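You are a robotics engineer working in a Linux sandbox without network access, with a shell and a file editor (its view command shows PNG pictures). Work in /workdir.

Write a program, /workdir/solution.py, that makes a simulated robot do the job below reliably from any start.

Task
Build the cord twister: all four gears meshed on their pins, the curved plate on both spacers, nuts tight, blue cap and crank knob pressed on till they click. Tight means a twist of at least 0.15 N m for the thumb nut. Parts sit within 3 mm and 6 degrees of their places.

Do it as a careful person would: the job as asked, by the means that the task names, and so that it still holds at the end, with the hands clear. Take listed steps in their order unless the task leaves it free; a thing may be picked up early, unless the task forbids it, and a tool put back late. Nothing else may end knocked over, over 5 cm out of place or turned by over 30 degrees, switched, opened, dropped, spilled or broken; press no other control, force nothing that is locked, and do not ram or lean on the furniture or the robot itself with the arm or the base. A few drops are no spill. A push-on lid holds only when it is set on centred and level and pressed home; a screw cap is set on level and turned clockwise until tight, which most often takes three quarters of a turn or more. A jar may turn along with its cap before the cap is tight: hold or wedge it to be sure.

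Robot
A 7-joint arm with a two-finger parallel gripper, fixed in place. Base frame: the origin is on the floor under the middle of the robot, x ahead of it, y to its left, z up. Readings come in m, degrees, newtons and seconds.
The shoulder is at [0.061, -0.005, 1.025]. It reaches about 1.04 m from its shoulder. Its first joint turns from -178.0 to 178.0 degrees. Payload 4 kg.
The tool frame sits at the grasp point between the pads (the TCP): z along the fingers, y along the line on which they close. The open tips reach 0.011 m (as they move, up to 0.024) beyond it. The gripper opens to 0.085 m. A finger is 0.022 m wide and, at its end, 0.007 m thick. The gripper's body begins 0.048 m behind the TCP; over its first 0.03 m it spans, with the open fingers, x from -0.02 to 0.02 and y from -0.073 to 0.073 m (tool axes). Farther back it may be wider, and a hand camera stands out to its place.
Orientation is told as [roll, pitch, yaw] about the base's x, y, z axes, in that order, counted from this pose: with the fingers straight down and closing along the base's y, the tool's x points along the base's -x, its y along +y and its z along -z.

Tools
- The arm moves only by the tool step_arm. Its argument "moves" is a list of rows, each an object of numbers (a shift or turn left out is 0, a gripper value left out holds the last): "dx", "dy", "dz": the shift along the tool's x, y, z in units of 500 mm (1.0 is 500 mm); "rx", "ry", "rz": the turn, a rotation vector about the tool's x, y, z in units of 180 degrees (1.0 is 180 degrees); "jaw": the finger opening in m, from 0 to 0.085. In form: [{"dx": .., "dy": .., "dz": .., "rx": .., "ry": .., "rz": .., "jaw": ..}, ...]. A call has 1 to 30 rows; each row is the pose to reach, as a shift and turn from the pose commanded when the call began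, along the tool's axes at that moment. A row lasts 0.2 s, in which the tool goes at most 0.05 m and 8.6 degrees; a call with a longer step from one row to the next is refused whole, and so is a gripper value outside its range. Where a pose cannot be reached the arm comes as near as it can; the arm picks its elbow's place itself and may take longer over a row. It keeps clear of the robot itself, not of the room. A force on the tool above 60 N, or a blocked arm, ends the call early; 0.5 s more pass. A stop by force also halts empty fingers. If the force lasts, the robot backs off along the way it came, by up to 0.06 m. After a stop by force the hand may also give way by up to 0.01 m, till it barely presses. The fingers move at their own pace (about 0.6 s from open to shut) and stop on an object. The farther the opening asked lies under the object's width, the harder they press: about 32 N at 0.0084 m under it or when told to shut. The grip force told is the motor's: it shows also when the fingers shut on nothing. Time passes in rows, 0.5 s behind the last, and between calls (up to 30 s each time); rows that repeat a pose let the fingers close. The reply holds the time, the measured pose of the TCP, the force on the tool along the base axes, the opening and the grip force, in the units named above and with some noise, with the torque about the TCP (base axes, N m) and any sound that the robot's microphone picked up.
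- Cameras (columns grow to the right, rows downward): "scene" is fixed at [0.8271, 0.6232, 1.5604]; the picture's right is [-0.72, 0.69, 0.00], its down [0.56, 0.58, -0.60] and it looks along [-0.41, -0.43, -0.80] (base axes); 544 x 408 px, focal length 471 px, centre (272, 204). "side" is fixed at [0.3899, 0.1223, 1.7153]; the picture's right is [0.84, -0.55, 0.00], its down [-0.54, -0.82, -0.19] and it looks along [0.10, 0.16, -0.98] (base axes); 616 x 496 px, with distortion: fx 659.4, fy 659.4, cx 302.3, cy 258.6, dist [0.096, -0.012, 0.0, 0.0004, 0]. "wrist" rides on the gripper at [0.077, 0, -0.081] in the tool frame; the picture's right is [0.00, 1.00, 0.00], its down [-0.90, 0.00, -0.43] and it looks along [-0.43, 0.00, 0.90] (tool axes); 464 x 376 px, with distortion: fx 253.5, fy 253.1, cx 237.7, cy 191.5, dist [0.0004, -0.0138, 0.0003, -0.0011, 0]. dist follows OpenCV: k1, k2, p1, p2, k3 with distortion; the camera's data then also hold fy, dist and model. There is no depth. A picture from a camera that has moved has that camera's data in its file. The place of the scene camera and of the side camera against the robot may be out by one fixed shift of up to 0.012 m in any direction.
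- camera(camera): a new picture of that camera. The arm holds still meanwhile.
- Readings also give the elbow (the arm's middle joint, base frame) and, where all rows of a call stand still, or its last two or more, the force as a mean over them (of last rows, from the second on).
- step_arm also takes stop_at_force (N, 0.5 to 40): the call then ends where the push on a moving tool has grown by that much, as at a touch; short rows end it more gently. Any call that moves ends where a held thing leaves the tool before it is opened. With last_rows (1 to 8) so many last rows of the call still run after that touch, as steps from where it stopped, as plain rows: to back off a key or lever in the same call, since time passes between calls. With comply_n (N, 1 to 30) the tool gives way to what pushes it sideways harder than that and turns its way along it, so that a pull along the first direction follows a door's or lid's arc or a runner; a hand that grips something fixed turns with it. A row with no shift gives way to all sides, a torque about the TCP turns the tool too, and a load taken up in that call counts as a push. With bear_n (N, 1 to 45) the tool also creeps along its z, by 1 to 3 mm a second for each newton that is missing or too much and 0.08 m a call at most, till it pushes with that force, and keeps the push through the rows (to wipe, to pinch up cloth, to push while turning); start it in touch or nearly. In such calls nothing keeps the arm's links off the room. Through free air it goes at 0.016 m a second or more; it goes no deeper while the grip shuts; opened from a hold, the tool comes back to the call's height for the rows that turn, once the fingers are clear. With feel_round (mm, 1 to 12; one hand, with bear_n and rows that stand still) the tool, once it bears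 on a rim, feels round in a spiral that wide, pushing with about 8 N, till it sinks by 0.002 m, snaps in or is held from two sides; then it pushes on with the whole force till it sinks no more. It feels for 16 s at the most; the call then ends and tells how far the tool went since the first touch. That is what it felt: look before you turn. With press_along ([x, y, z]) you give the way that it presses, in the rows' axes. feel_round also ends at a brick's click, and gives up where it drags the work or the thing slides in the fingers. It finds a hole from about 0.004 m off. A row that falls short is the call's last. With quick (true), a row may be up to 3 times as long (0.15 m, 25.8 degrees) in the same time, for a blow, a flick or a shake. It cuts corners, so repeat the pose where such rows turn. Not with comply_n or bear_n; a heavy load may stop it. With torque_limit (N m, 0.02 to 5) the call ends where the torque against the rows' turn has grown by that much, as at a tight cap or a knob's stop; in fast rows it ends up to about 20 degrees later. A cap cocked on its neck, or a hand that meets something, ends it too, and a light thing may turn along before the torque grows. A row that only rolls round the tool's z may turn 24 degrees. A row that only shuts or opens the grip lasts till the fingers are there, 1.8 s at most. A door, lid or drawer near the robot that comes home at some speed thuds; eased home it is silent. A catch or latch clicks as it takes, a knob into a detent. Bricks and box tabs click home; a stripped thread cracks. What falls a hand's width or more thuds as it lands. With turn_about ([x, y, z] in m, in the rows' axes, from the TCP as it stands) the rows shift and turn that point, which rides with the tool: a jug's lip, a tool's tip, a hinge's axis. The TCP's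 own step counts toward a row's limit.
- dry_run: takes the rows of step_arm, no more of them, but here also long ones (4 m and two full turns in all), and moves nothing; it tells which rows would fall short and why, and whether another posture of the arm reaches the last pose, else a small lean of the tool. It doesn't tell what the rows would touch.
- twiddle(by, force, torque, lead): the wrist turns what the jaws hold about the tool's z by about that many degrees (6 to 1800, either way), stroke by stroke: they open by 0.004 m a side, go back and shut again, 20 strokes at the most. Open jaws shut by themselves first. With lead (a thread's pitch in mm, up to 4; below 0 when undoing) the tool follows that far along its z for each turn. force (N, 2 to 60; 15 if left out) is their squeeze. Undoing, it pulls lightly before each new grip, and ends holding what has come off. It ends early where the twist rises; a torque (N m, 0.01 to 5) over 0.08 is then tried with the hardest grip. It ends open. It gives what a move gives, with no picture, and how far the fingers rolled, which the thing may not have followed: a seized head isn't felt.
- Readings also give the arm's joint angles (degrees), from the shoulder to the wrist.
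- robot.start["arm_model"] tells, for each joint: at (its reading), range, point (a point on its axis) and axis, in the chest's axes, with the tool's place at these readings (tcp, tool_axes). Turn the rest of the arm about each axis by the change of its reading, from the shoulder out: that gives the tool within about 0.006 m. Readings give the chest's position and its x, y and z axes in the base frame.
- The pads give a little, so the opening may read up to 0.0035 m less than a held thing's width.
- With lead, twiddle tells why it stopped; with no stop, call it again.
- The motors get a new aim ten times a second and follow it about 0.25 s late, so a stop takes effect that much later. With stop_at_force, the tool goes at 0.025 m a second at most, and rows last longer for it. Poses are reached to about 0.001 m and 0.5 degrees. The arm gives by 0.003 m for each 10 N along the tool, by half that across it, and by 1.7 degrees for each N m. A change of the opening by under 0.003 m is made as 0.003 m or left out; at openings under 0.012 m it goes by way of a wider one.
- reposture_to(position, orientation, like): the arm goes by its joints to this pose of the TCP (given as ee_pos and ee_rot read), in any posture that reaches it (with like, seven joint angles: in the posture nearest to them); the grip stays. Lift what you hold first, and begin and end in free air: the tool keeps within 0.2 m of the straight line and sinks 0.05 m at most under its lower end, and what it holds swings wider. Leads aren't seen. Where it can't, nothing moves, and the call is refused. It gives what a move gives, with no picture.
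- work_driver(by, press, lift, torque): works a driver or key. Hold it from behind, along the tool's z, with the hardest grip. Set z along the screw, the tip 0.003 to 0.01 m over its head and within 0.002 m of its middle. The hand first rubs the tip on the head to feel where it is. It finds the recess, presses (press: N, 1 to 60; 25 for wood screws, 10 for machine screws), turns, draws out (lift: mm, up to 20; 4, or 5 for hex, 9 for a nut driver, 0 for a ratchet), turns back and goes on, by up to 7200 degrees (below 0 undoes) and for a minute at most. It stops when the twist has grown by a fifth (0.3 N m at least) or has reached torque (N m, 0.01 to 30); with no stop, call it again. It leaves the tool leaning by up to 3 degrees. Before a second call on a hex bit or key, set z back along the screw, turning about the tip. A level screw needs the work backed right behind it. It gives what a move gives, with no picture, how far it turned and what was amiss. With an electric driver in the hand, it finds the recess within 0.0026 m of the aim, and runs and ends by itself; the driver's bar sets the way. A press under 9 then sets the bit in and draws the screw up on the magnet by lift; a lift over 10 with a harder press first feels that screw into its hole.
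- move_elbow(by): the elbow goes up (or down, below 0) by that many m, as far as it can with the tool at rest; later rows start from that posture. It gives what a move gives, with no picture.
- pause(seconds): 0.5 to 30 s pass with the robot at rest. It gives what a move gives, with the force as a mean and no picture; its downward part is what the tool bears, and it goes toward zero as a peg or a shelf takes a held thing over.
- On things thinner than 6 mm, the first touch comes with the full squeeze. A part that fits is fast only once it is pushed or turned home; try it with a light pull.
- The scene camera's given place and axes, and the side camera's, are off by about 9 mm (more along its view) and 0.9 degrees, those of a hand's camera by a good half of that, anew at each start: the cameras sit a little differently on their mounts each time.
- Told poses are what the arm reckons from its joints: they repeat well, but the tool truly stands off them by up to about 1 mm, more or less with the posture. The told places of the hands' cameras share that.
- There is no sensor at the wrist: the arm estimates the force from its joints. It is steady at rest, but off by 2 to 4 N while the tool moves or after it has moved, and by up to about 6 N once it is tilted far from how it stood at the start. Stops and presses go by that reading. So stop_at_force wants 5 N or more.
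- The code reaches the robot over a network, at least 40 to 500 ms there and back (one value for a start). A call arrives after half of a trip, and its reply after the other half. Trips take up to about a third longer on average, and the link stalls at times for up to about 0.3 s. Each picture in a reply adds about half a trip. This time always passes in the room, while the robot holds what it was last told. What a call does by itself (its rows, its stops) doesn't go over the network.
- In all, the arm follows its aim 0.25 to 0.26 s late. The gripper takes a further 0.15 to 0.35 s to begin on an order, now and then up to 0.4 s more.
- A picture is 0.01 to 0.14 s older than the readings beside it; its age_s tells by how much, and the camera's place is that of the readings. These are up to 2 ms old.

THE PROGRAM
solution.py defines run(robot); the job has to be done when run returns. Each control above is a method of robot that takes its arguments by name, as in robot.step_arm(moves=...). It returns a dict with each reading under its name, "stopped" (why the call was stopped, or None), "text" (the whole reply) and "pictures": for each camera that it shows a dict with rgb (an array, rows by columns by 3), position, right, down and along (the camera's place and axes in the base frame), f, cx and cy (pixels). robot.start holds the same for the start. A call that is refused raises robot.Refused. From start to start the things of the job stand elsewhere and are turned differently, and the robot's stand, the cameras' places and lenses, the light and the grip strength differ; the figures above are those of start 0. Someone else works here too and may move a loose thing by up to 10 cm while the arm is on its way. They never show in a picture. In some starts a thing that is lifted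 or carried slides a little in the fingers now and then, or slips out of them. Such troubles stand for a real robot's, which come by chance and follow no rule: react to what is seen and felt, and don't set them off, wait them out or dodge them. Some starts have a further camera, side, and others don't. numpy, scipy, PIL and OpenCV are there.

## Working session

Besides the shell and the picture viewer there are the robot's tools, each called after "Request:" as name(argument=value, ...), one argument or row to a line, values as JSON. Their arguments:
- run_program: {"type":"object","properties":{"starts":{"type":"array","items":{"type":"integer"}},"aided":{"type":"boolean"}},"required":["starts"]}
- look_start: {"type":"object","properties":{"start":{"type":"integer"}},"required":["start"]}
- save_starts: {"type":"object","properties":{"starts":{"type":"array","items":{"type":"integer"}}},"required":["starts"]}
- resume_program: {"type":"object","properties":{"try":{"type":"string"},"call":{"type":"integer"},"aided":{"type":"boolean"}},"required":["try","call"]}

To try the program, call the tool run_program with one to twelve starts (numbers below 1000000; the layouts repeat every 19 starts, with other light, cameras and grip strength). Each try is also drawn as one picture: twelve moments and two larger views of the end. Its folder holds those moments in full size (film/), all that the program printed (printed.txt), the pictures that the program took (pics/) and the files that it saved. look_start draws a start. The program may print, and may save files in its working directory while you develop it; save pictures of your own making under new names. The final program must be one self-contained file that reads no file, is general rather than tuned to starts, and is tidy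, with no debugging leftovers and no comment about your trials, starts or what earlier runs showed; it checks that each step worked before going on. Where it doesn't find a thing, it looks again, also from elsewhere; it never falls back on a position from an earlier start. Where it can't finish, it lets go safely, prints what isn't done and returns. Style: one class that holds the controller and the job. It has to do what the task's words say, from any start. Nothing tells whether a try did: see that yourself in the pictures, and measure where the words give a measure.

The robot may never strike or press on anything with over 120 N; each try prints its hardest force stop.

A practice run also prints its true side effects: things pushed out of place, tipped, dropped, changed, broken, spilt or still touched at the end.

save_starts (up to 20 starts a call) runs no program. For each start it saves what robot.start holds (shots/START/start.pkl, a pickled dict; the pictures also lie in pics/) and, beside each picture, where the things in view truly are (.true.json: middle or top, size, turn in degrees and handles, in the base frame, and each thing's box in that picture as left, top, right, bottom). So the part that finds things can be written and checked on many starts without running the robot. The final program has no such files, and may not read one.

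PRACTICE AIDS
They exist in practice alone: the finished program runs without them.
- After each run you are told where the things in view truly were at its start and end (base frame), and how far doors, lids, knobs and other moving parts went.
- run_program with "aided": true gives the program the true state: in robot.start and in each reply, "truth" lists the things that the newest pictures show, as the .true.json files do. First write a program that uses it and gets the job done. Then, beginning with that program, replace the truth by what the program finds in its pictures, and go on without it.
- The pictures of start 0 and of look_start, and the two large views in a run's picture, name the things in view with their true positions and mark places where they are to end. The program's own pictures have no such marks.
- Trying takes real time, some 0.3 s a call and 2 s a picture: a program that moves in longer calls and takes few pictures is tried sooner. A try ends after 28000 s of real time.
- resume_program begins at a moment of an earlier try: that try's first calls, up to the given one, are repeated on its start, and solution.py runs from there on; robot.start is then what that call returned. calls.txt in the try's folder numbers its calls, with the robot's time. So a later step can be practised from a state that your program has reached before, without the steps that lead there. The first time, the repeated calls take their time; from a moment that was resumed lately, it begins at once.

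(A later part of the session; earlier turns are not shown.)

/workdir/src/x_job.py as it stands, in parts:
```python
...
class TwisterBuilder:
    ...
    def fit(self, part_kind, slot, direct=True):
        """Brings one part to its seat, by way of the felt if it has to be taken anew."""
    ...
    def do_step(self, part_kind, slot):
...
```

Request:
run_program(
  starts=[12,3,1,5],
  aided=true,
)

```text
start 12: the program ran to its end; ended at 890 s after 660 calls; force stops 0; side effects: none; picture: runs/011_start12/film.png
truly, at the start (base frame, m): twister base middle [0.529, 0.31, 0.788], turned -45.0 degrees; big red gear middle [0.446, 0.433, 0.773], turned 135.0 degrees; white hook gear middle [0.676, 0.301, 0.782], turned -122.0 degrees; white hook gear middle [0.396, 0.343, 0.782], turned -25.0 degrees; white hook gear middle [0.744, 0.104, 0.773], turned 51.0 degrees; black spacer middle [0.564, 0.095, 0.757], turned 117.0 degrees; black spacer middle [0.57, 0.192, 0.766], turned -169.0 degrees; curved keeper plate middle [0.687, 0.186, 0.77], turned -135.0 degrees; thumb nut middle [0.598, 0.062, 0.757], turned -140.0 degrees; thumb nut middle [0.477, 0.182, 0.757], turned 171.0 degrees; blue hub cap middle [0.288, 0.492, 0.757], turned -53.0 degrees; crank knob middle [0.342, 0.366, 0.767], turned 129.0 degrees; grey felt board middle [0.524, 0.305, 0.76], turned -45.0 degrees; counter key middle [0.578, 0.482, 0.807], slid to -0.0 (shut 0.0, open 0.005); number wheel middle [0.56, 0.495, 0.777], turned to -0.0 degrees (shut 0.0, open 360.0); row counter middle [0.566, 0.495, 0.775], turned -45.0 degrees
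truly, at the end (base frame, m): twister base middle [0.53, 0.311, 0.788], turned -45.0 degrees; big red gear middle [0.522, 0.302, 0.796], turned -136.0 degrees; white hook gear middle [0.558, 0.339, 0.805], turned -153.0 degrees; white hook gear middle [0.522, 0.354, 0.805], turned 36.0 degrees; white hook gear middle [0.573, 0.302, 0.805], turned 160.0 degrees; black spacer middle [0.481, 0.338, 0.788], turned 74.0 degrees; black spacer middle [0.558, 0.262, 0.788], turned 36.0 degrees; curved keeper plate middle [0.539, 0.32, 0.797], turned -45.0 degrees; thumb nut middle [0.558, 0.262, 0.814], turned 156.0 degrees; thumb nut middle [0.481, 0.338, 0.814], turned 56.0 degrees; blue hub cap middle [0.522, 0.302, 0.818], turned -168.0 degrees; crank knob middle [0.504, 0.285, 0.813], turned -72.0 degrees; grey felt board middle [0.525, 0.306, 0.76], turned -45.0 degrees; winder crank middle [0.676, 0.421, 0.837], turned to 0.0 degrees (shut 0.0, open 360.0); counter key middle [0.578, 0.482, 0.807], slid to -0.0 (shut 0.0, open 0.005); number wheel middle [0.56, 0.495, 0.777], turned to -0.0 degrees (shut 0.0, open 360.0)
truly, parts that move: counter key slides from 0 (shut) to 5 (open) mm: -0 at the start, -0 to -0 on the way, -0 at the end; number wheel turns from 0 (shut) to 360 (open) degrees: -0 at the start, -0 to -0 on the way, -0 at the end; winder crank turns from 0 (shut) to 360 (open) degrees: 0 at the start, 0 to 0 on the way, 0 at the end; winder spindle turns from 0 (shut) to 360 (open) degrees: 0 at the start, 0 to 0 on the way, 0 at the end; kitchen scale tare button slides from 0 (shut) to 2 (open) mm: -0 at the start, -0 to -0 on the way, -0 at the end; yellow weft row slides from 0 (shut) to 90 (open) mm: 60 at the start, 60 to 60 on the way, 60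 at the end
black spacer: the black spacer didn't go down
black spacer: the black spacer didn't go down
blue hub cap: the fingers missed the blue hub cap
crank knob: the fingers met something beside the crank knob
crank knob: the fingers met something beside the crank knob
The cord twister is built.

start 3: the program ran to its end; ended at 636 s after 518 calls; force stops 0; side effects: none; picture: runs/011_start3/film.png
truly, at the start (base frame, m): twister base middle [0.601, 0.303, 0.788], turned -44.0 degrees; big red gear middle [0.482, 0.562, 0.77], turned -162.0 degrees; white hook gear middle [0.504, 0.245, 0.782], turned -73.0 degrees; white hook gear middle [0.684, 0.21, 0.782], turned -44.0 degrees; white hook gear middle [0.593, 0.172, 0.782], turned 98.0 degrees; black spacer middle [0.712, 0.323, 0.766], turned 162.0 degrees; black spacer middle [0.438, 0.464, 0.766], turned -49.0 degrees; curved keeper plate middle [0.76, 0.179, 0.77], turned -134.0 degrees; thumb nut middle [0.671, 0.362, 0.766], turned -120.0 degrees; thumb nut middle [0.667, 0.093, 0.766], turned -30.0 degrees; blue hub cap middle [0.617, 0.411, 0.766], turned -166.0 degrees; crank knob middle [0.372, 0.488, 0.758], turned -67.0 degrees
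truly, at the end (base frame, m): twister base middle [0.598, 0.301, 0.788], turned -43.0 degrees; big red gear middle [0.589, 0.293, 0.796], turned -137.0 degrees; white hook gear middle [0.625, 0.33, 0.805], turned -145.0 degrees; white hook gear middle [0.641, 0.294, 0.805], turned 61.0 degrees; white hook gear middle [0.588, 0.345, 0.805], turned 118.0 degrees; black spacer middle [0.626, 0.254, 0.788], turned -142.0 degrees; black spacer middle [0.548, 0.327, 0.788], turned -72.0 degrees; curved keeper plate middle [0.607, 0.311, 0.797], turned -43.0 degrees; thumb nut middle [0.548, 0.328, 0.814], turned 179.0 degrees; thumb nut middle [0.627, 0.254, 0.814], turned -165.0 degrees; blue hub cap middle [0.589, 0.293, 0.818], turned 169.0 degrees; crank knob middle [0.572, 0.276, 0.813], turned -98.0 degrees; grey felt board middle [0.596, 0.298, 0.76], turned -44.0 degrees; winder crank middle [0.746, 0.422, 0.837], turned to 0.0 degrees (shut 0.0, open 360.0); counter key middle [0.649, 0.483, 0.807], slid to -0.0 (shut 0.0, open 0.005); number wheel middle [0.63, 0.495, 0.777], turned to -0.0 degrees (shut 0.0, open 360.0)
truly, parts that move: counter key slides from 0 (shut) to 5 (open) mm: -0 at the start, -0 to -0 on the way, -0 at the end; number wheel turns from 0 (shut) to 360 (open) degrees: -0 at the start, -0 to -0 on the way, -0 at the end; winder crank turns from 0 (shut) to 360 (open) degrees: 0 at the start, 0 to 0 on the way, 0 at the end; winder spindle turns from 0 (shut) to 360 (open) degrees: 0 at the start, 0 to 0 on the way, 0 at the end; kitchen scale tare button slides from 0 (shut) to 2 (open) mm: -0 at the start, -0 to -0 on the way, -0 at the end
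big red gear: the big red gear isn't where it was
big red gear: the big red gear isn't where it was
white hook gear: the white hook gear didn't go down
The cord twister is built.

start 1: the program ran to its end; ended at 718 s after 597 calls; force stops 0; side effects: none; picture: runs/011_start1/film.png
truly, at the start (base frame, m): twister base middle [0.525, 0.383, 0.788], turned -45.0 degrees; big red gear middle [0.409, 0.491, 0.773], turned 16.0 degrees; white hook gear middle [0.461, 0.29, 0.782], turned -55.0 degrees; white hook gear middle [0.572, 0.202, 0.782], turned -33.0 degrees; white hook gear middle [0.748, 0.169, 0.773], turned -139.0 degrees; black spacer middle [0.246, 0.506, 0.757], turned 12.0 degrees; black spacer middle [0.377, 0.65, 0.757], turned -154.0 degrees; curved keeper plate middle [0.682, 0.258, 0.77], turned -135.0 degrees; thumb nut middle [0.642, 0.129, 0.762], turned 46.0 degrees; thumb nut middle [0.596, 0.462, 0.761], turned -30.0 degrees; blue hub cap middle [0.351, 0.437, 0.766], turned 71.0 degrees; crank knob middle [0.433, 0.35, 0.767], turned 63.0 degrees
truly, at the end (base frame, m): twister base middle [0.525, 0.384, 0.788], turned -45.0 degrees; big red gear middle [0.516, 0.375, 0.796], turned -135.0 degrees; white hook gear middle [0.553, 0.412, 0.805], turned -120.0 degrees; white hook gear middle [0.516, 0.427, 0.805], turned 35.0 degrees; white hook gear middle [0.568, 0.375, 0.805], turned -161.0 degrees; black spacer middle [0.476, 0.412, 0.788], turned 78.0 degrees; black spacer middle [0.552, 0.335, 0.788], turned -29.0 degrees; curved keeper plate middle [0.534, 0.394, 0.797], turned -45.0 degrees; thumb nut middle [0.552, 0.335, 0.814], turned -55.0 degrees; thumb nut middle [0.596, 0.462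, 0.761], turned -30.0 degrees; blue hub cap middle [0.351, 0.437, 0.766], turned 71.0 degrees; crank knob middle [0.433, 0.35, 0.767], turned 63.0 degrees; counter key middle [0.578, 0.553, 0.807], slid to -0.0 (shut 0.0, open 0.005); winder crank middle [0.676, 0.492, 0.837], turned to 0.0 degrees (shut 0.0, open 360.0); number wheel middle [0.56, 0.566, 0.777], turned to -0.0 degrees (shut 0.0, open 360.0); row counter middle [0.566, 0.566, 0.775], turned -45.0 degrees
truly, parts that move: counter key slides from 0 (shut) to 5 (open) mm: -0 at the start, -0 to -0 on the way, -0 at the end; number wheel turns from 0 (shut) to 360 (open) degrees: -0 at the start, -0 to -0 on the way, -0 at the end; winder crank turns from 0 (shut) to 360 (open) degrees: 0 at the start, 0 to 0 on the way, 0 at the end; winder spindle turns from 0 (shut) to 360 (open) degrees: 0 at the start, 0 to 0 on the way, 0 at the end; kitchen scale tare button slides from 0 (shut) to 2 (open) mm: -0 at the start, -0 to -0 on the way, -0 at the end; yellow weft row slides from 0 (shut) to 90 (open) mm: 60 at the start, 60 to 60 on the way, 60 at the end
curved plate: the curved plate slipped out of the fingers
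thumb nut: no thumb nut was found that can be taken
thumb nut: the thumb nut isn't where it was
thumb nut: the thumb nut isn't where it was
thumb nut: no thumb nut was found that can be taken
thumb nut: no thumb nut was found that can be taken
thumb nut: the thumb nut isn't where it was
thumb nut: the thumb nut is no longer there
Not done, as the thumb nut couldn't be fitted. Still to be fitted: thumb nut, blue hub cap, crank knob.

start 5: the program ran to its end; ended at 1071 s after 892 calls; force stops 0; side effects: none; picture: runs/011_start5/film.png
truly, at the start (base frame, m): twister base middle [0.312, 0.525, 0.788], turned -45.0 degrees; big red gear middle [0.214, 0.729, 0.773], turned -110.0 degrees; white hook gear middle [0.382, 0.613, 0.778], turned -58.0 degrees; white hook gear middle [0.421, 0.554, 0.782], turned -157.0 degrees; white hook gear middle [0.279, 0.424, 0.782], turned -141.0 degrees; black spacer middle [0.156, 0.627, 0.766], turned 133.0 degrees; black spacer middle [0.095, 0.612, 0.766], turned -81.0 degrees; curved keeper plate middle [0.47, 0.4, 0.77], turned -135.0 degrees; thumb nut middle [0.412, 0.264, 0.761], turned 26.0 degrees; thumb nut middle [0.598, 0.395, 0.757], turned -122.0 degrees; blue hub cap middle [0.162, 0.493, 0.759], turned 117.0 degrees; crank knob middle [0.067, 0.653, 0.762], turned 18.0 degrees
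truly, at the end (base frame, m): twister base middle [0.313, 0.525, 0.788], turned -45.0 degrees; big red gear middle [0.305, 0.517, 0.796], turned -115.0 degrees; white hook gear middle [0.341, 0.554, 0.805], turned -129.0 degrees; white hook gear middle [0.356, 0.517, 0.805], turned -103.0 degrees; white hook gear middle [0.304, 0.569, 0.805], turned -120.0 degrees; black spacer middle [0.34, 0.476, 0.788], turned 138.0 degrees; black spacer middle [0.264, 0.552, 0.788], turned 15.0 degrees; curved keeper plate middle [0.322, 0.534, 0.797], turned -45.0 degrees; thumb nut middle [0.264, 0.553, 0.814], turned 71.0 degrees; thumb nut middle [0.341, 0.477, 0.814], turned -54.0 degrees; blue hub cap middle [0.304, 0.517, 0.818], turned -3.0 degrees; crank knob middle [0.294, 0.494, 0.813], turned 92.0 degrees; counter key middle [0.366, 0.695, 0.807], slid to -0.0 (shut 0.0, open 0.005); number wheel middle [0.347, 0.707, 0.777], turned to -0.0 degrees (shut 0.0, open 360.0); row counter middle [0.353, 0.707, 0.775], turned -45.0 degrees; cone of yarn middle [0.35, 0.852, 0.809], turned -45.0 degrees
truly, parts that move: winder crank turns from 0 (shut) to 360 (open) degrees: 0 at the start, -0.2 to 0 on the way, -0.2 at the end; counter key slides from 0 (shut) to 5 (open) mm: -0 at the start, -0 to -0 on the way, -0 at the end; number wheel turns from 0 (shut) to 360 (open) degrees: -0 at the start, -0 to -0 on the way, -0 at the end; yellow weft row slides from 0 (shut) to 90 (open) mm: 60 at the start, 60 to 60 on the way, 60 at the end; winder spindle turns from 0 (shut) to 360 (open) degrees: 0 at the start, -0.8 to 0 on the way, -0.8 at the end
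big red gear: the big red gear doesn't sit on its place
white hook gear: the white hook gear isn't where it was
thumb nut: the thumb nut isn't where it was
thumb nut: the thumb nut isn't where it was
crank knob: the crank knob doesn't sit on its place
crank knob: the fingers missed the crank knob
crank knob: no crank knob was found that can be taken
crank knob: no crank knob was found that can be taken
crank knob: no crank knob was found that can be taken
crank knob: no crank knob was found that can be taken
crank knob: no crank knob was found that can be taken
Not done, as the crank knob couldn't be fitted. Still to be fitted: crank knob.
```

```bash
cd /workdir; grep -v '   \. \|   gap' runs/011_start12/log.txt | cut -c1-170 | sed 's/  */ /g' | head -150
```

```text
c38 t49 CAL True [ -2.8 -4.5 -11.6] [-0.1 -0.1 0.1] [529.7 310.3 780.7]
c38 t49 STOCK acer:67/94@570,192 late:65/89@669,203 acer:67/86@564,93 nut:72/78@476,182 cap:58/90@288,492 gear:68/76@744,104 nut:64/76@599,62 gear:64/75@676,300 gear:5
c38 t49 ==== STEP big red gear 0 real 87
c44 t69 LOCATE p20 big red gear 0.76 merit 1.37 err [ 0.8 -0.3 -0.4] tilt 0/0 yaw 0.2
c44 t69 PLAN 0.56 0/-61 > 0/43 gap 11.00 seat
c51 t82 PICK p22 0.73 moved [-0.3 -0.2 0. ] err [ 0.5 -0.6 -0.3] tilt 0/0 yaw 0.2 w 21.3
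c55 t87 HOLD p23 0.74 slid 0.67 [0.1 0.1 0.4] [-0.4 0.3 -0.2] err [ 1.2 0.2 -0.5] tilt 1/1 yaw -0.3
c55 t87 REFIT True [64.] [ 0.3 0.4 -0.4] yaw 0.3 phase 0.0
c67 t101 REFIT True [65. 62. 63. 58. 75. 66.] [-0.4 0. 0.1] yaw -0.4 phase 0.6
c67 t101 SEEN p26 big red gear 0.76 [-0.1 0.2 0.8] err [ 0.7 0.2 -0.4] tilt 0/0 yaw -0.2
c67 t101 ==== STEP white hook gear 0 real 153
c74 t109 LOCATE p28 white hook gear 0.80 merit 1.46 err [0.4 0.4 0.3] tilt 0/0 yaw -0.3
c74 t109 PLAN 1.12 0/-39 > 0/48 gap 11.00 seat
c82 t123 PICK p30 0.69 moved [-0. -0.2 0. ] err [0.4 0.1 0.3] tilt 0/0 yaw -0.3 w 13.7
c86 t129 HOLD p31 0.58 slid 0.53 [ 0.1 -0.1 0.2] [ 0.1 -0.1 -0.4] err [ 0.3 0.1 -0.1] tilt 0/0 yaw -0.1
c86 t129 REFIT True [66. 60.] [ 0.1 -0.7 0. ] yaw 0.1 phase -0.2
c98 t143 REFIT True [66. 68. 65. 62. 59. 65.] [-0. 0.3 0.1] yaw -0.1 phase 0.1
c98 t143 SEEN p34 white hook gear 0.80 [-0.1 0.4 1.4] err [ 0.1 -0.4 0.3] tilt 1/0 yaw 0.2
c98 t143 ==== STEP white hook gear 1 real 220
c104 t149 LOCATE p36 white hook gear 0.86 merit 1.40 err [0.7 0.2 0.4] tilt 0/0 yaw 0.2
c104 t149 PLAN 1.12 0/-40 > 0/-80 gap 11.00 seat
c112 t162 PICK p38 0.71 moved [-0.1 -0.2 -0. ] err [ 0.6 -0. 0.4] tilt 0/0 yaw 0.1 w 13.1
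c116 t166 HOLD p39 0.46 slid 0.38 [0.1 0.1 0.2] [ 0.2 -0.8 -0. ] err [ 0.4 0.3 -0.3] tilt 1/0 yaw -0.5
c116 t166 REFIT True [69. 66.] [-0.3 -0.1 0.2] yaw 0.1 phase -0.1
c128 t180 REFIT True [65. 64. 65. 60. 61. 63.] [0.3 0.2 0.1] yaw -0.1 phase 0.2
c128 t180 SEEN p42 white hook gear 0.73 [-0.3 -0.3 1.9] err [ 0.8 -0.4 0.9] tilt 1/0 yaw 0.0
c128 t180 ==== STEP white hook gear 2 real 269
c134 t185 LOCATE p44 white hook gear 0.76 merit 1.31 err [-0.1 0.5 -0.3] tilt 0/0 yaw -0.4
c134 t185 PLAN 1.12 0/-64 > 0/2 gap 11.00 seat
c142 t198 PICK p46 0.67 moved [-0.3 0. 0. ] err [-0.4 0.6 -0.3] tilt 0/0 yaw -0.5 w 13.7
c146 t203 HOLD p47 0.42 slid 0.34 [0.1 0. 0.2] [ 0.6 -0.5 -0.2] err [-0.2 -0.6 -1.2] tilt 1/1 yaw 0.7
c146 t203 REFIT True [72. 71.] [ 0.2 -1. -0.7] yaw 0.0 phase -0.1
c158 t215 REFIT True [70. 70. 68. 62. 64. 64.] [-0.1 1. 0.3] yaw 0.0 phase 0.1
c158 t215 SEEN p50 white hook gear 0.71 [0. 0.2 1.4] err [0.5 0.4 0. ] tilt 1/0 yaw 0.0
c158 t215 ==== STEP black spacer 0 real 327
c164 t220 LOCATE p52 black spacer 0.95 merit 1.62 err [ 0.6 0.6 -1.1] tilt 0/0
c164 t220 PLAN 1.26 0/-31 > 0/-84 gap 11.00 seat
c172 t232 PICK p54 0.84 moved [-0.6 -0.1 0. ] err [ 0. 0.5 -1.1] tilt 0/0 w 15.6
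c176 t236 HOLD p55 0.70 slid 0.63 [-0.4 0.1 -0.2] [ 0. -0.1 0. ] err [ 0.4 0.1 -1.4] tilt 0/0
c176 t236 REFIT True [62. 67.] [-1.2 0.4 -0.3] yaw 0.2 phase -0.2
c192 t279 #### RECOVER 1
c196 t283 HOLD p56 0.81 slid 0.75 [-0.1 0.1 0.1] [ 0.1 -0. -0. ] err [ 0.1 0.7 -0.9] tilt 0/1
c227 t310 REFIT True [69. 62. 68. 64. 62. 59.] [ 1.1 -0.1 0.3] yaw -0.2 phase 0.3
c227 t310 STOCK acer:70/91@547,157 late:64/89@669,203 cap:61/90@288,492 nut:71/79@476,182 acer:65/84@565,94 nut:68/76@598,61 knob:39/72@366,384 nut:33/51@526,142 acer
c234 t327 LOCATE p71 black spacer 0.95 merit 1.62 err [ 0.5 -0.4 -0.4] tilt 0/0
c234 t327 PLAN 1.20 0/-14 > 0/101 gap 11.00 seat
c242 t339 PICK p73 0.85 moved [-0. -0. -0.] err [ 0.5 -0.4 -0.4] tilt 0/0 w 16.7
c246 t345 HOLD p74 0.84 slid 0.81 [-0.3 0.1 0. ] [ 0. 0.5 -0. ] err [ 0.2 -0. -0.2] tilt 1/0
c246 t345 REFIT True [67. 69.] [0.3 0.1 0.1] yaw -0.1 phase 0.1
c262 t388 #### RECOVER 2
c266 t392 HOLD p75 0.89 slid 0.87 [-0.3 -0.1 0.1] [0.1 1.1 0. ] err [ 0.5 -0.1 -0.9] tilt 1/1
c297 t422 REFIT True [70. 69. 67. 70. 63. 62.] [0.3 0.2 0.1] yaw 0.0 phase 0.1
c297 t422 STOCK cap:66/91@288,492 late:69/87@670,203 acer:63/92@548,156 nut:67/79@599,62 acer:57/86@564,94 nut:54/78@476,182 knob:44/70@366,384 acer:43/37@271,343 acer
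c304 t440 LOCATE p90 black spacer 0.95 merit 1.56 err [ 0.9 0. -0.9] tilt 0/0
c304 t440 PLAN 1.26 0/-18 > 0/93 gap 11.00 seat
c312 t452 PICK p92 0.86 moved [-0. -0.1 -0. ] err [ 0.9 -0.1 -0.9] tilt 0/0 w 16.7
c316 t458 HOLD p93 0.86 slid 0.80 [-0.5 0.1 -0.1] [ 0.2 0.7 -0. ] err [ 0.8 0.4 -0.1] tilt 1/0
c316 t458 REFIT True [65. 70.] [0.1 0.1 0.1] yaw 0.0 phase -0.2
c331 t479 REFIT True [69. 69. 61. 69. 65. 61.] [-0.3 0. 0.1] yaw 0.0 phase 0.0
c331 t479 SEEN p96 black spacer 0.84 [ 0.3 0.1 -0.2] err [ 0.7 0. -0.5] tilt 1/0
c331 t479 ==== STEP black spacer 1 real 733
c339 t486 LOCATE p98 black spacer 0.92 merit 1.44 err [ 0.8 -0.4 0.1] tilt 0/0
c339 t486 PLAN 1.46 -9/24 > -9/-46 gap 11.00 seat
c347 t498 PICK p100 0.86 moved [ 0. -0.1 -0. ] err [ 0.8 -0.6 0.1] tilt 0/0 w 16.7
c351 t502 HOLD p101 0.79 slid 0.76 [-0.1 0.1 0.2] [ 0.1 -1. 0. ] err [ 0.8 -0.2 0.1] tilt 1/0
c351 t502 REFIT True [67. 63.] [-0.2 -0.6 -0.3] yaw 0.0 phase -0.0
c364 t517 REFIT True [71. 69. 64. 58. 64. 62.] [0.2 0.7 0.3] yaw 0.1 phase -0.0
c364 t517 SEEN p104 black spacer 0.77 [-0.3 0. 0.8] err [0.9 0.4 0.5] tilt 1/0
c364 t517 ==== STEP curved plate 0 real 785
c371 t523 LOCATE p106 curved plate 0.84 merit 1.56 err [ 0.1 -0.3 -0.5] tilt 0/0 yaw 0.1
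c371 t523 PLAN 1.36 0/30 > 0/101 gap 11.00 seat
c377 t533 PICK p108 0.86 moved [-0. -0.2 -0.2] err [ 0.1 -0.4 -0.7] tilt 0/0 yaw 0.3 w 31.9
c381 t538 HOLD p109 0.55 slid 0.49 [ 0.8 0.7 -0.1] [ 0.3 -0.1 0.3] err [ 0.5 0.1 -1. ] tilt 0/0 yaw 0.1
c381 t538 REFIT True [80. 64.] [ 0.2 -0.1 -0.1] yaw -0.1 phase 0.3
c395 t559 REFIT True [64. 63. 57. 66. 70. 68.] [-0.1 -0. -0.3] yaw 0.0 phase -0.4
c395 t559 SEEN p112 curved plate 0.82 [-0. -0.6 -0.2] err [-0.3 -0.3 -0.7] tilt 2/3 yaw 0.2
c395 t559 ==== STEP thumb nut 0 real 849
c403 t566 LOCATE p114 thumb nut 0.80 merit 1.47 err [ 1.2 0.1 -0.6] tilt 0/0
c403 t566 PLAN 1.38 -19/41 > -19/-40 gap 11.00 seat
c411 t579 PICK p116 0.65 moved [-0.5 0.1 0. ] err [ 0.7 0.2 -0.6] tilt 0/0 w 26.8
c415 t585 HOLD p117 0.54 slid 0.48 [-0.4 0.2 -0.1] [ 0.3 -0.1 0. ] err [ 0.1 -0.6 -0. ] tilt 0/1
c415 t585 REFIT True [50. 66.] [-0.8 -0.5 0.3] yaw -0.2 phase 0.9
c421 t593 ==== STEP thumb nut 1 real 899
c428 t599 LOCATE p119 thumb nut 0.82 merit 1.33 err [ 0.2 0.5 -1.7] tilt 0/0
c428 t599 PLAN 2.18 20/-148 > 19/85 gap 11.00 seat
c435 t613 PICK p121 0.67 moved [ 0.5 0.3 -0. ] err [ 0.6 0.7 -1.7] tilt 0/0 w 25.3
c440 t623 HOLD p122 0.63 slid 0.60 [0.5 0.3 0.4] [ 0.2 0.3 -0.2] err [ 0.1 0.2 -2. ] tilt 0/1
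c440 t623 REFIT True [68. 62.] [ 0.7 0.3 -0.1] yaw -0.1 phase -0.2
c445 t630 ==== STEP blue hub cap 0 real 956
c452 t636 LOCATE p124 blue hub cap 0.95 merit 1.59 err [ 0. 0.7 -0.2] tilt 0/0
c452 t636 PLAN 0.98 0/-24 > 0/12 gap 11.00 seat
c460 t647 PICK p126 0.85 moved [-0.1 -0.3 0. ] err [-0.1 0.4 -0.2] tilt 0/0 w 30.0
c460 t647 #### RECOVER 1
c488 t670 REFIT True [69. 69. 64. 64. 64. 60.] [0.2 0.2 0. ] yaw 0.3 phase -0.6
c488 t670 STOCK cap:68/95@336,572 knob:39/73@366,384 knob:25/59@659,592 knob:27/38@490,273
c494 t682 LOCATE p141 blue hub cap 0.97 merit 1.64 err [0.4 0.4 0.4] tilt 0/0
c494 t682 PLAN 1.03 0/53 > 0/-40 gap 11.00 seat
c502 t694 PICK p143 0.93 moved [-0.1 0. 0. ] err [0.3 0.4 0.4] tilt 0/0 w 18.8
c506 t700 HOLD p144 0.78 slid 0.71 [0. 0.1 0.1] [ 0.2 -0.1 0. ] err [ 0.1 -0.2 -0.5] tilt 0/0
c506 t700 REFIT True [54. 73.] [-0.4 -0.4 0.1] yaw 0.2 phase -0.4
c522 t717 REFIT True [71. 69. 68. 56. 81. 75.] [ 0.1 0.6 -0.1] yaw -0.2 phase 0.3
c522 t717 SEEN p147 blue hub cap 0.64 [-0.1 0. 0.7] err [-0.1 0.4 -0.2] tilt 1/0
c522 t717 ==== STEP crank knob 0 real 1057
c528 t723 LOCATE p149 crank knob 0.73 merit 1.13 err [-0.3 -0.1 -0.2] tilt 90/91
c528 t723 PLAN 1.37 0/-14 > 0/80 gap 11.00 stage t90
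c536 t735 PICK p151 0.75 moved [ 0.4 -0.3 0. ] err [-0. -0.3 -0.2] tilt 90/91 w 16.7
c540 t741 HOLD p152 0.72 slid 0.69 [ 0.5 -0. -0. ] [0. 0.3 0.7] err [-0.3 0.6 0.1] tilt 90/90
c551 t753 LOCATE p154 crank knob 0.77 merit 2.00 err [-0. 0.2 0.1] tilt 90/90
c551 t753 PLAN 2.36 29/82 > -60/-125 gap 11.00 seat
c556 t761 PICK p156 0.70 moved [-0. -0.1 0. ] err [0.1 0.1 0.1] tilt 90/90 w 27.9
c556 t761 #### RECOVER 1
c583 t785 REFIT True [72. 70. 69. 74. 67. 61.] [ 0.4 -0.2 0. ] yaw -0.0 phase -0.0
c583 t785 STOCK knob:38/84@630,232 knob:25/40@543,221 knob:30/32@497,260
c590 t800 LOCATE p171 crank knob 0.76 merit 1.23 err [ 0.1 -0.1 -0.5] tilt 90/90
c590 t800 PLAN 2.38 52/83 > -37/131 gap 11.00 seat
c595 t810 PICK p173 0.74 moved [-0.4 0.1 0. ] err [-0.2 0. -0.5] tilt 90/90 w 27.6
c595 t810 #### RECOVER 2
c622 t833 REFIT True [70. 78. 58. 73. 67. 69.] [-0.1 -0.1 0. ] yaw -0.1 phase 0.2
c622 t833 STOCK knob:40/79@630,232 knob:37/23@500,270 knob:29/29@558,365
c629 t846 LOCATE p188 crank knob 0.77 merit 1.20 err [ 0.1 -0.2 -0.9] tilt 90/90
c629 t846 PLAN 2.38 44/82 > -45/-115 gap 11.00 seat
c636 t858 PICK p190 0.74 moved [-0.6 0.4 0. ] err [-0.3 0.2 -0.9] tilt 90/90 w 16.7
c640 t866 HOLD p191 0.67 slid 0.61 [ 0.3 0.3 -0. ] [-0.2 0.5 -0.1] err [-0.1 0.3 0.1] tilt 1/1
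c640 t866 REFIT True [72. 64.] [-1.3 0.4 0. ] yaw 0.3 phase -0.2
c659 t888 REFIT True [71. 78. 66. 71. 67. 62.] [ 1. -0.1 0. ] yaw -0.3 phase -1.3
c659 t888 SEEN p194 crank knob 0.44 [-0.6 0.3 2.3] err [0.4 0.5 1.5] tilt 1/0
c660 t890 END real 1287
```

```bash
cd /workdir; cat > dev/lg.sh <<'E'
#!/bin/bash
# lg.sh run from to
awk -v a=$2 -v b=$3 '{c=substr($1,2)+0; if(c>=a&&c<=b) print}' /workdir/runs/$1/log.txt | sed 's/  */ /g; s/<fit<do_step.*z\(-\?[0-9]\)/ z\1/; s/<fit<do_[a-z<]*//; s/<fit[a-z<_]*//; s/, /,/g; s/stopped in row \([0-9]*\): the force on the tool changed.*/STOP\1/' | cut -c1-${4:-150}
E
chmod +x dev/lg.sh; dev/lg.sh 011_start12 177 192 | cut -c1-110; dev/lg.sh 011_start12 552 556; dev/lg.sh 011_start12 641 653
```

```text
c177 t238 . start_on z58.0 F [1.1,0.2,0.6] w15.6 q [27,45,-1,77,0,56,-84] 
c178 t239 . start_on z53.5 F [1.2,-0.5,0.1] w15.6 q [27,45,0,78,0,56,-85] 
c178 t239 gap 27.1 [ 0.1 -0.1]
c178 t239 gap 27.1 [ 0.1 -0.1]
c179 t240 . lower z46.5 F [0.3,0.4,0.7] w15.6 q [27,46,0,78,0,55,-85] STOP4
c179 t240 gap 20.1 [-0.1 -0.5]
c180 t245 . wiggle<lower z46.4 F [-0.8,-0.8,4.0] w15.6 q [27,46,0,78,0,55,-85] 
c181 t246 . lower z46.5 F [-0.1,0.5,0.9] w15.6 q [27,46,0,78,0,55,-85] STOP3
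c181 t246 gap 20.1 [-0. -0.3]
c182 t250 . wiggle<lower z46.4 F [-0.1,-0.9,3.7] w15.6 q [27,46,0,78,0,55,-85] 
c183 t252 . lower z46.5 F [-0.1,0.3,0.9] w15.6 q [27,46,0,78,0,55,-84] STOP3
c183 t252 gap 20.1 [-0.1 -0.2]
c184 t256 . wiggle<lower z46.4 F [-0.1,-1.3,3.9] w15.6 q [27,46,0,78,0,55,-85] 
c185 t257 . lower z46.5 F [0.3,0.5,0.7] w15.6 q [27,46,0,78,0,55,-84] STOP3
c185 t257 gap 20.1 [ 0.1 -0.1]
c186 t262 . wiggle<lower z46.4 F [0.0,-1.3,3.7] w15.6 q [27,46,0,78,0,55,-84] 
c187 t263 . lower z46.5 F [0.1,0.4,0.8] w15.6 q [27,46,0,78,0,55,-84] STOP3
c187 t263 gap 20.1 [-0.1 -0.1]
c188 t268 . wiggle<lower z46.4 F [-0.4,-1.8,3.5] w15.6 q [27,46,0,78,0,55,-84] 
c189 t269 . lower z46.5 F [-0.6,-0.3,0.2] w15.6 q [27,46,0,78,0,55,-84] STOP3
c189 t269 gap 20.1 [-0.4 0.1]
c190 t273 . wiggle<lower z46.4 F [-0.9,-1.5,3.2] w15.6 q [27,46,0,78,0,55,-84] 
c191 t274 . lower z46.5 F [-0.7,0.3,0.3] w15.6 q [27,46,0,78,0,55,-84] STOP3
c191 t274 gap 20.1 [-0.3 0.3]
c192 t279 . wiggle<lower z46.4 F [-1.0,-1.3,3.3] w15.6 q [27,46,0,78,0,55,-84] 
c192 t279 #### RECOVER 1
c552 t756 . travel<pick<pick z63.3 F [1.8,2.3,0.3] w27.9 q [-14,58,-33,66,-2,62,95] 
c553 t757 . travel<pick<pick z50.9 F [0.9,1.5,-0.2] w27.9 q [-14,59,-33,65,-1,62,96] 
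c555 t759 . pick<pick z20.8 F [-0.1,0.8,0.1] w27.9 q [-12,61,-32,67,-1,57,96] 
c556 t761 . pick<pick z6.9 F [-0.5,5.0,3.7] w27.9 q [-12,63,-32,68,-1,55,96] 
c556 t761 PICK p156 0.70 moved [-0. -0.1 0. ] err [0.1 0.1 0.1] tilt 90/90 w 27.9
c556 t761 #### RECOVER 1
c641 t868 . start_on z67.5 F [0.5,2.2,-0.1] w16.7 q [-16,51,-36,100,-30,36,-66] 
c642 t869 . start_on z61.1 F [0.5,1.6,-0.8] w16.7 q [-17,52,-36,100,-31,35,-66] 
c642 t869 gap 5.4 [-0.3 -0. ]
c642 t869 gap 5.4 [-0.3 -0. ]
c643 t870 . press z57.7 F [0.6,1.1,-0.6] w16.7 q [-16,52,-36,100,-30,35,-65] 
c644 t871 . press z57.4 F [0.2,1.0,0.9] w16.7 q [-16,52,-36,100,-30,35,-65] 
c645 t872 . press z57.0 F [-0.2,0.6,3.5] w16.7 q [-17,52,-36,100,-30,35,-65] 
c646 t873 . press z56.9 F [-0.2,0.7,6.1] w16.7 q [-16,52,-36,100,-30,35,-65] 
c647 t874 . press z56.8 F [-0.4,0.3,8.0] w16.7 q [-16,52,-36,100,-30,35,-65] 
c648 t876 . press z56.7 F [-0.9,-0.3,11.6] w16.7 q [-17,52,-36,100,-30,35,-65] 
c649 t876 . press z55.6 F [-1.2,-1.0,11.8] w16.7 q [-17,52,-36,100,-30,35,-65] heard: snap
c650 t878 . set_jaw<release z55.0 F [0.9,1.4,-1.2] w24.9 q [-17,52,-36,100,-30,35,-64] 
c651 t880 . fit<do_step<do_step<build z79.4 F [0.9,1.6,0.4] w24.9 q [-16,49,-36,100,-30,38,-67] 
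c652 t881 . travel<close_views<seen_at z111.4 F [1.8,2.5,-0.9] w24.9 q [-16,45,-36,99,-31,41,-69] 
c653 t885 . travel<close_views<seen_at z113.9 F [1.5,0.3,-1.3] w85.1 q [15,28,-32,106,26,39,-29] 
```

```bash
cd /workdir; dev/lg.sh 011_start12 591 595;  dev/lg.sh 011_start12 630 637; grep free runs/007_start12/printed.txt | head -14 | tr '\n' ';'; echo; grep -n 'RECOVER\|STEP' runs/011_start{3,1,5}/log.txt | cut -d: -f1,3 | sed 's/runs.011_//; s/.log.txt//; s/real.*//' | tr '\n' ';' | sed 's/start[0-9]*://g; s/==== STEP//g; s/#### //g; s/t[0-9]* //g'
```

```text
c591 t805 . travel<pick<pick z60.5 F [1.1,1.5,-1.3] w27.6 q [-32,81,-69,59,16,70,92] 
c592 t806 . travel<pick<pick z36.7 F [1.2,1.8,-1.0] w27.6 q [-31,83,-68,57,17,71,94] 
c594 t808 . pick<pick z18.5 F [0.7,1.5,-0.7] w27.6 q [-29,84,-67,61,17,65,93] 
c595 t810 . pick<pick z4.3 F [1.6,3.6,5.0] w27.6 q [-29,85,-67,60,18,65,93] 
c595 t810 PICK p173 0.74 moved [-0.4 0.1 0. ] err [-0.2 0. -0.5] tilt 90/90 w 27.6
c595 t810 #### RECOVER 2
c630 t851 . travel<pick<pick z61.1 F [1.0,1.1,-0.5] w27.6 q [-30,79,-73,62,28,70,83] 
c631 t852 . travel<pick<pick z43.3 F [1.5,1.9,0.1] w27.6 q [-30,81,-73,62,28,69,83] 
c633 t853 . pick<pick z20.4 F [0.7,1.6,0.1] w27.6 q [-28,82,-71,64,29,64,83] 
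c634 t855 . pick<pick z3.1 F [1.4,2.4,-1.4] w27.6 q [-28,84,-72,64,30,64,83] 
c635 t857 . set_jaw<pick<pick z3.1 F [1.2,2.4,-1.6] w16.7 q [-28,84,-72,64,30,64,83] 
c636 t858 . pick<pick z18.5 F [1.0,2.7,-0.5] w16.7 q [-28,83,-72,64,30,64,82] 
c636 t858 PICK p190 0.74 moved [-0.6 0.4 0. ] err [-0.3 0.2 -0.9] tilt 90/90 w 16.7
c637 t859 . travel<start_on z94.0 F [0.4,2.4,-0.1] w16.7 q [-28,76,-74,63,26,69,79] 
free [0.5 0.  0. ] [ 0.1  0.2 -0.2];free [1. 0. 0.] [ 1.1 -0.4 -0.3];free [1.5 0.  0. ] [ 1.  -0.4 -0.3];free [1. 0. 0.] [ 1.  -0.4 -0.3];free [0.5 0.  0. ] [ 1.1  0.7 -0.1];free [0. 0. 0.] [ 0.   0.2 -0.3];free [0.  0.5 0. ] [ 0.   0.2 -0.4];free [0. 1. 0.] [-0.7  1.3 -0.2];free [0.  1.5 0. ] [ 0.6  1.6 -0.3];free [0. 1. 0.] [ 0.6  1.6 -0.2];free [0.  0.5 0. ] [-0.3  0.  -0.2];free [0. 0. 0.] [-0.3  0.1 -0.3];free [ 0.  0. -3.] [-0.5  0.  -3.3];free [0. 0. 0.] [-0.6 -0.1  0.3];
c38  big red gear 0 ;c44 RECOVER 1;c77 RECOVER 2;c133  white hook gear 0 ;c166  white hook gear 1 ;c200 RECOVER 1;c268  white hook gear 2 ;c299  black spacer 0 ;c329  black spacer 1 ;c359  curved plate 0 ;c389  thumb nu0 ;c418  thumb nu1 ;c442  blue hub cap 0 ;c480  crank knob 0 ;c38  big red gear 0 ;c67  white hook gear 0 ;c101  white hook gear 1 ;c133  white hook gear 2 ;c164  black spacer 0 ;c196  black spacer 1 ;c227  curved plate 0 ;c245 RECOVER 1;c302  thumb nu0 ;c348  thumb nu1 ;c369 RECOVER 1;c402 RECOVER 2;c435 RECOVER 3;c481 RECOVER 4;c526 RECOVER 5;c559 RECOVER 6;c38  big red gear 0 ;c67 RECOVER 1;c122  white hook gear 0 ;c153  white hook gear 1 ;c160 RECOVER 1;c220  white hook gear 2 ;c250  black spacer 0 ;c280  black spacer 1 ;c312  curved plate 0 ;c343  thumb nu0 ;c369  thumb nu1 ;c376 RECOVER 1;c411 RECOVER 2;c487  blue hub cap 0 ;c550  crank knob 0 ;c610 RECOVER 1;c650 RECOVER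 2;c697 RECOVER 3;c744 RECOVER 4;c791 RECOVER 5;c840 RECOVER 6;
```

```bash
cd /workdir; cat > dev/hl.sh <<'E'
#!/bin/bash
/workdir/dev/lg.sh $1 $2 $3 ${4:-150} | grep -v ' \. \| gap [0-9-]*\.[0-9] \['
E
chmod +x dev/hl.sh; dev/hl.sh 011_start3 39 133 | grep -v REFIT | cut -c1-130; dev/lg.sh 011_start3 178 200 | sed 's/ q \[[^]]*\]//' | cut -c1-120 | grep -v 'lower z.*\] w[0-9.]* $'
```

```text
c44 t55 LOCATE p20 big red gear 0.27 merit 1.05 err [ 0.7 -1.2 -6. ] tilt 0/10 yaw 0.9
c44 t55 #### RECOVER 1
c71 t73 STOCK cap:72/94@617,411 acer:68/94@712,322 nut:69/84@666,92 acer:54/92@437,462 gear:62/82@684,209 nut:57/78@671,362 knob:5
c77 t93 LOCATE p36 big red gear 0.22 merit 1.06 err [ 0.9 -1.4 -4.4] tilt 0/10 yaw 0.8
c77 t93 #### RECOVER 2
c104 t111 STOCK cap:77/95@616,411 acer:63/100@437,463 acer:62/92@712,322 nut:75/78@666,92 knob:58/87@399,500 gear:65/80@684,209 ge
c110 t130 LOCATE p52 big red gear 0.62 merit 0.66 err [ 0.1 -0.7 -1.3] tilt 9/10 yaw 0.0
c110 t130 PLAN 0.63 0/-115 > -9/-63 gap 11.00 seat
c117 t142 PICK p54 0.77 moved [-0.6 0.8 0.1] err [-0.5 0. -1.2] tilt 9/10 yaw -0.2 w 21.7
c121 t146 HOLD p55 0.80 slid 0.72 [ 0.1 0. -0.5] [-0. 0.7 -0.2] err [-0.6 -0.1 -1.1] tilt 1/1 yaw -0.5
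c133 t158 SEEN p58 big red gear 0.75 [ 0.3 -0.1 0. ] err [ 0.5 -0.5 -1.8] tilt 0/0 yaw -0.2
c133 t158 ==== STEP white hook gear 0 real 260
c178 t210 . pick<pick z14.0 F [-0.8,0.8,1.5] w24.7 
c179 t211 . set_jaw<pick<pick z14.2 F [-0.7,0.8,1.4] w13.3 
c180 t213 . pick<pick z29.1 F [-0.5,1.2,-1.3] w13.3 
c180 t213 PICK p70 0.71 moved [ 0.3 0.1 -0. ] err [ 0.1 -0.3 0.5] tilt 0/0 yaw -0.4 w 13.3
c181 t214 . travel<start_on z103.1 F [-0.3,-0.7,-1.4] w13.3 
c182 t216 . travel<start_on z103.8 F [-0.6,-0.3,0.1] w13.3 
c183 t217 . travel<start_on z59.9 F [-0.2,1.1,2.1] w13.3 
c184 t217 HOLD p71 0.60 slid 0.52 [0.1 0.1 0.2] [ 0.2 -0.8 0.4] err [ 0.2 -0.4 0.2] tilt 1/0 yaw -0.7
c184 t217 REFIT True [70. 64.] [-0.3 -0.1 -0.1] yaw -0.0 phase -0.1
c185 t218 . start_on z52.0 F [0.5,1.0,1.4] w13.3 
c186 t219 . start_on z48.5 F [0.4,0.3,1.5] w13.3 
c186 t219 gap 13.1 [0. 0.5]
c186 t219 gap 13.1 [0. 0.5]
c187 t221 gap 1.7 [0.6 0.5]
c189 t226 gap 1.7 [0.4 0.6]
c191 t232 gap 1.7 [0.5 0.8]
c193 t237 gap 1.6 [0.5 0.8]
c195 t242 gap 1.6 [0.5 1. ]
c197 t248 gap 1.6 [0.3 1.1]
c199 t253 gap 1.5 [0.4 1.2]
c200 t257 #### RECOVER 1
```

```bash
cd /workdir; dev/hl.sh 011_start1 227 302 | grep -v REFIT | cut -c1-130; dev/lg.sh 011_start1 238 246;  dev/hl.sh 011_start1 303 600 | grep -v REFIT | cut -c1-150
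```

```text
c227 t302 SEEN p66 black spacer 0.69 [-0.3 0.2 -0.4] err [ 0.2 0.1 -0.6] tilt 1/0
c227 t302 ==== STEP curved plate 0 real 454
c233 t308 LOCATE p68 curved plate 0.70 merit 1.31 err [-0.5 0.8 -0.2] tilt 0/0 yaw -0.1
c233 t308 PLAN 1.36 0/24 > 0/95 gap 11.00 seat
c239 t317 PICK p70 0.81 moved [-0.2 -0.4 -0.2] err [-0.6 0.5 -0.4] tilt 0/0 yaw 0.2 w 31.9
c243 t322 HOLD p71 0.27 slid 0.45 SLID [-0.6 0.9 2.9] [ 0.8 -0.2 -0.5] err [ 0.5 0.6 -0.4] tilt 1/1 yaw -0.5
c245 t325 #### RECOVER 1
c272 t346 STOCK cap:63/74@350,437 nut:65/65@636,134 knob:50/68@406,364 nut:39/48@579,469 nut:29/53@595,444 knob:29/48@832,392 nut:
c279 t363 LOCATE p86 curved plate 0.56 merit 0.70 err [-1. -0.2 0.3] tilt 0/3 yaw -0.1
c279 t363 PLAN 1.38 0/95 > 0/95 gap 11.00 seat
c286 t375 PICK p88 0.48 moved [ 0.3 0.2 -0.1] err [-0.5 -0.2 0.3] tilt 0/3 yaw -0.6 w 32.4
c290 t378 HOLD p89 0.41 slid 0.40 [ 0.2 1.1 -0.2] [ 1.5 0.9 -0.3] err [-0.2 0.8 -0.1] tilt 2/3 yaw 0.3
c302 t392 SEEN p92 curved plate 0.62 [-0.6 -0.8 -0.3] err [-0.6 -0.2 0.2] tilt 2/3 yaw 0.0
c302 t392 ==== STEP thumb nut 0 real 590
c238 t316 . set_jaw<pick<pick z7.8 F [2.4,3.4,1.4] w31.9 q [14,67,-20,41,19,73,17] 
c239 t317 . pick<pick z22.9 F [2.3,1.7,0.1] w31.9 q [14,66,-20,40,19,75,17] 
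c239 t317 PICK p70 0.81 moved [-0.2 -0.4 -0.2] err [-0.6 0.5 -0.4] tilt 0/0 yaw 0.2 w 31.9
c240 t318 . travel<start_on z92.0 F [1.3,2.2,0.2] w31.9 q [15,63,-21,34,18,83,18] 
c241 t321 . travel<start_on z90.1 F [0.0,2.7,-0.8] w31.9 q [26,59,-37,50,32,78,79] 
c242 t322 . travel<start_on z78.3 F [-0.1,2.2,2.1] w31.9 q [26,59,-37,51,32,76,79] 
c243 t322 HOLD p71 0.27 slid 0.45 SLID [-0.6 0.9 2.9] [ 0.8 -0.2 -0.5] err [ 0.5 0.6 -0.4] tilt 1/1 yaw -0.5
c243 t322 REFIT True [79. 56.] [0.1 0.1 0. ] yaw 0.2 phase 0.1
c244 t323 . start_on z74.8 F [-0.5,2.5,1.1] w31.9 q [26,59,-37,53,32,74,78] 
c245 t325 . start_on z70.2 F [0.2,2.6,1.7] w0.0 q [25,59,-36,54,32,73,77] stopped in row 2: the held thing left the tool; the commanded pose is 
c245 t325 #### RECOVER 1
c246 t326 . rise<recover<recover<do_step z92.7 F [2.0,0.9,0.6] w0.0 q [26,58,-37,53,31,76,78] 
c308 t398 LOCATE p94 thumb nut 0.67 merit 1.32 err [-0.2 1. 0.4] tilt 93/90
c308 t398 PLAN 2.11 -18/-57 > -15/-88 gap 11.00 stage t90
c316 t410 PICK p96 0.56 moved [ 0.1 -0.3 0. ] err [0.1 0.8 0.4] tilt 93/90 w 24.8
c320 t415 HOLD p97 0.61 slid 0.53 [0. 0.3 0. ] [0. 0.3 0.2] err [-0.2 0.7 0.3] tilt 90/86
c331 t428 LOCATE p99 thumb nut 0.69 merit 2.00 err [0.3 0.7 0.7] tilt 90/90
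c331 t428 PLAN 3.30 60/92 > -29/-65 gap 11.00 seat
c338 t439 PICK p101 0.71 moved [-0. 0. -0.] err [0.2 0.8 0.7] tilt 90/90 w 24.8
c342 t447 HOLD p102 0.69 slid 0.61 [-0. 0.1 0. ] [-0.2 0.9 0.2] err [-0. 0.8 -0.3] tilt 1/1
c348 t455 ==== STEP thumb nut 1 real 688
c356 t463 LOCATE p104 thumb nut 0.46 merit 0.88 err [-7.2 8. 1.5] tilt 90/48
c362 t468 LOCATE p107 thumb nut 0.42 merit 0.83 err [ 2.7 -5.7 0.8] tilt 90/48
c369 t475 LOCATE p110 thumb nut 0.36 merit 0.72 err [-219.8 142.6 1.8] tilt 75/48
c369 t475 #### RECOVER 1
c396 t498 STOCK cap:62/72@350,437 knob:52/66@406,364 nut:32/68@570,473 nut:45/39@548,339 knob:32/51@863,371 nut:39/36@603,469 knob:32/35@429,399 cap:1
c402 t510 LOCATE p126 thumb nut 0.47 merit 1.00 err [-21. 20.9 9.1] tilt 88/48
c402 t510 #### RECOVER 2
c429 t533 STOCK cap:67/82@350,437 knob:59/64@406,364 nut:39/66@598,446 nut:56/37@554,343 nut:30/62@582,477 knob:26/38@430,395 knob:27/34@543,431 cap:1
c435 t547 LOCATE p142 thumb nut 0.45 merit 1.07 err [ 2.5 -8.2 8.8] tilt 88/48
c435 t547 #### RECOVER 3
c462 t568 STOCK cap:64/79@350,437 knob:50/68@406,364 nut:32/46@575,473 nut:30/43@547,335 knob:25/43@311,530 knob:28/39@375,593 nut:28/39@599,469 cap:1
c468 t581 LOCATE p158 thumb nut 0.52 merit 0.79 err [-19.9 19.3 1.4] tilt 92/48
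c475 t588 LOCATE p161 thumb nut 0.44 merit 0.74 err [ -5.1 0.8 -18. ] tilt 90/0
c481 t595 LOCATE p164 thumb nut 0.63 merit 0.68 err [-0.1 0.5 -0.8] tilt 48/48
c481 t595 #### RECOVER 4
c508 t618 STOCK cap:58/75@350,437 knob:51/67@406,364 nut:42/56@576,471 knob:30/48@860,358 nut:32/44@599,445 knob:36/36@428,399 nut:36/35@553,332 cap:1
c514 t630 LOCATE p180 thumb nut 0.49 merit 0.99 err [-15.5 14.7 -1.6] tilt 88/48
c520 t636 LOCATE p183 thumb nut 0.47 merit 0.77 err [ 3. -5.3 0.2] tilt 90/48
c526 t641 LOCATE p186 thumb nut 0.34 merit 0.72 err [ -0.6 1. -24.5] tilt 0/0
c526 t641 #### RECOVER 5
c553 t662 STOCK cap:69/80@350,437 knob:61/66@406,363 nut:36/64@593,450 nut:50/36@555,342 nut:24/62@587,473 knob:33/36@428,396 knob:26/34@543,430 cap:1
c559 t676 LOCATE p202 thumb nut 0.49 merit 1.02 err [-1.3 -3.7 10.9] tilt 90/48
c559 t676 #### RECOVER 6
c586 t698 STOCK cap:56/73@350,437 knob:46/65@406,363 nut:33/43@576,471 nut:31/44@547,336 knob:24/44@310,528 nut:29/38@600,469 knob:28/38@429,400
c592 t711 LOCATE p218 thumb nut 0.51 merit 0.78 err [-18.3 18.3 6.8] tilt 88/48
c592 t711 PLAN 6.47 19/3 > 21/-97 gap 11.00 stage t89
c595 t716 PICK p220 0.19 moved [ 0. 1.5 -0. ] err [-18.3 19.8 6.8] tilt 88/48 w 37.6
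c596 t718 END real 1040
```

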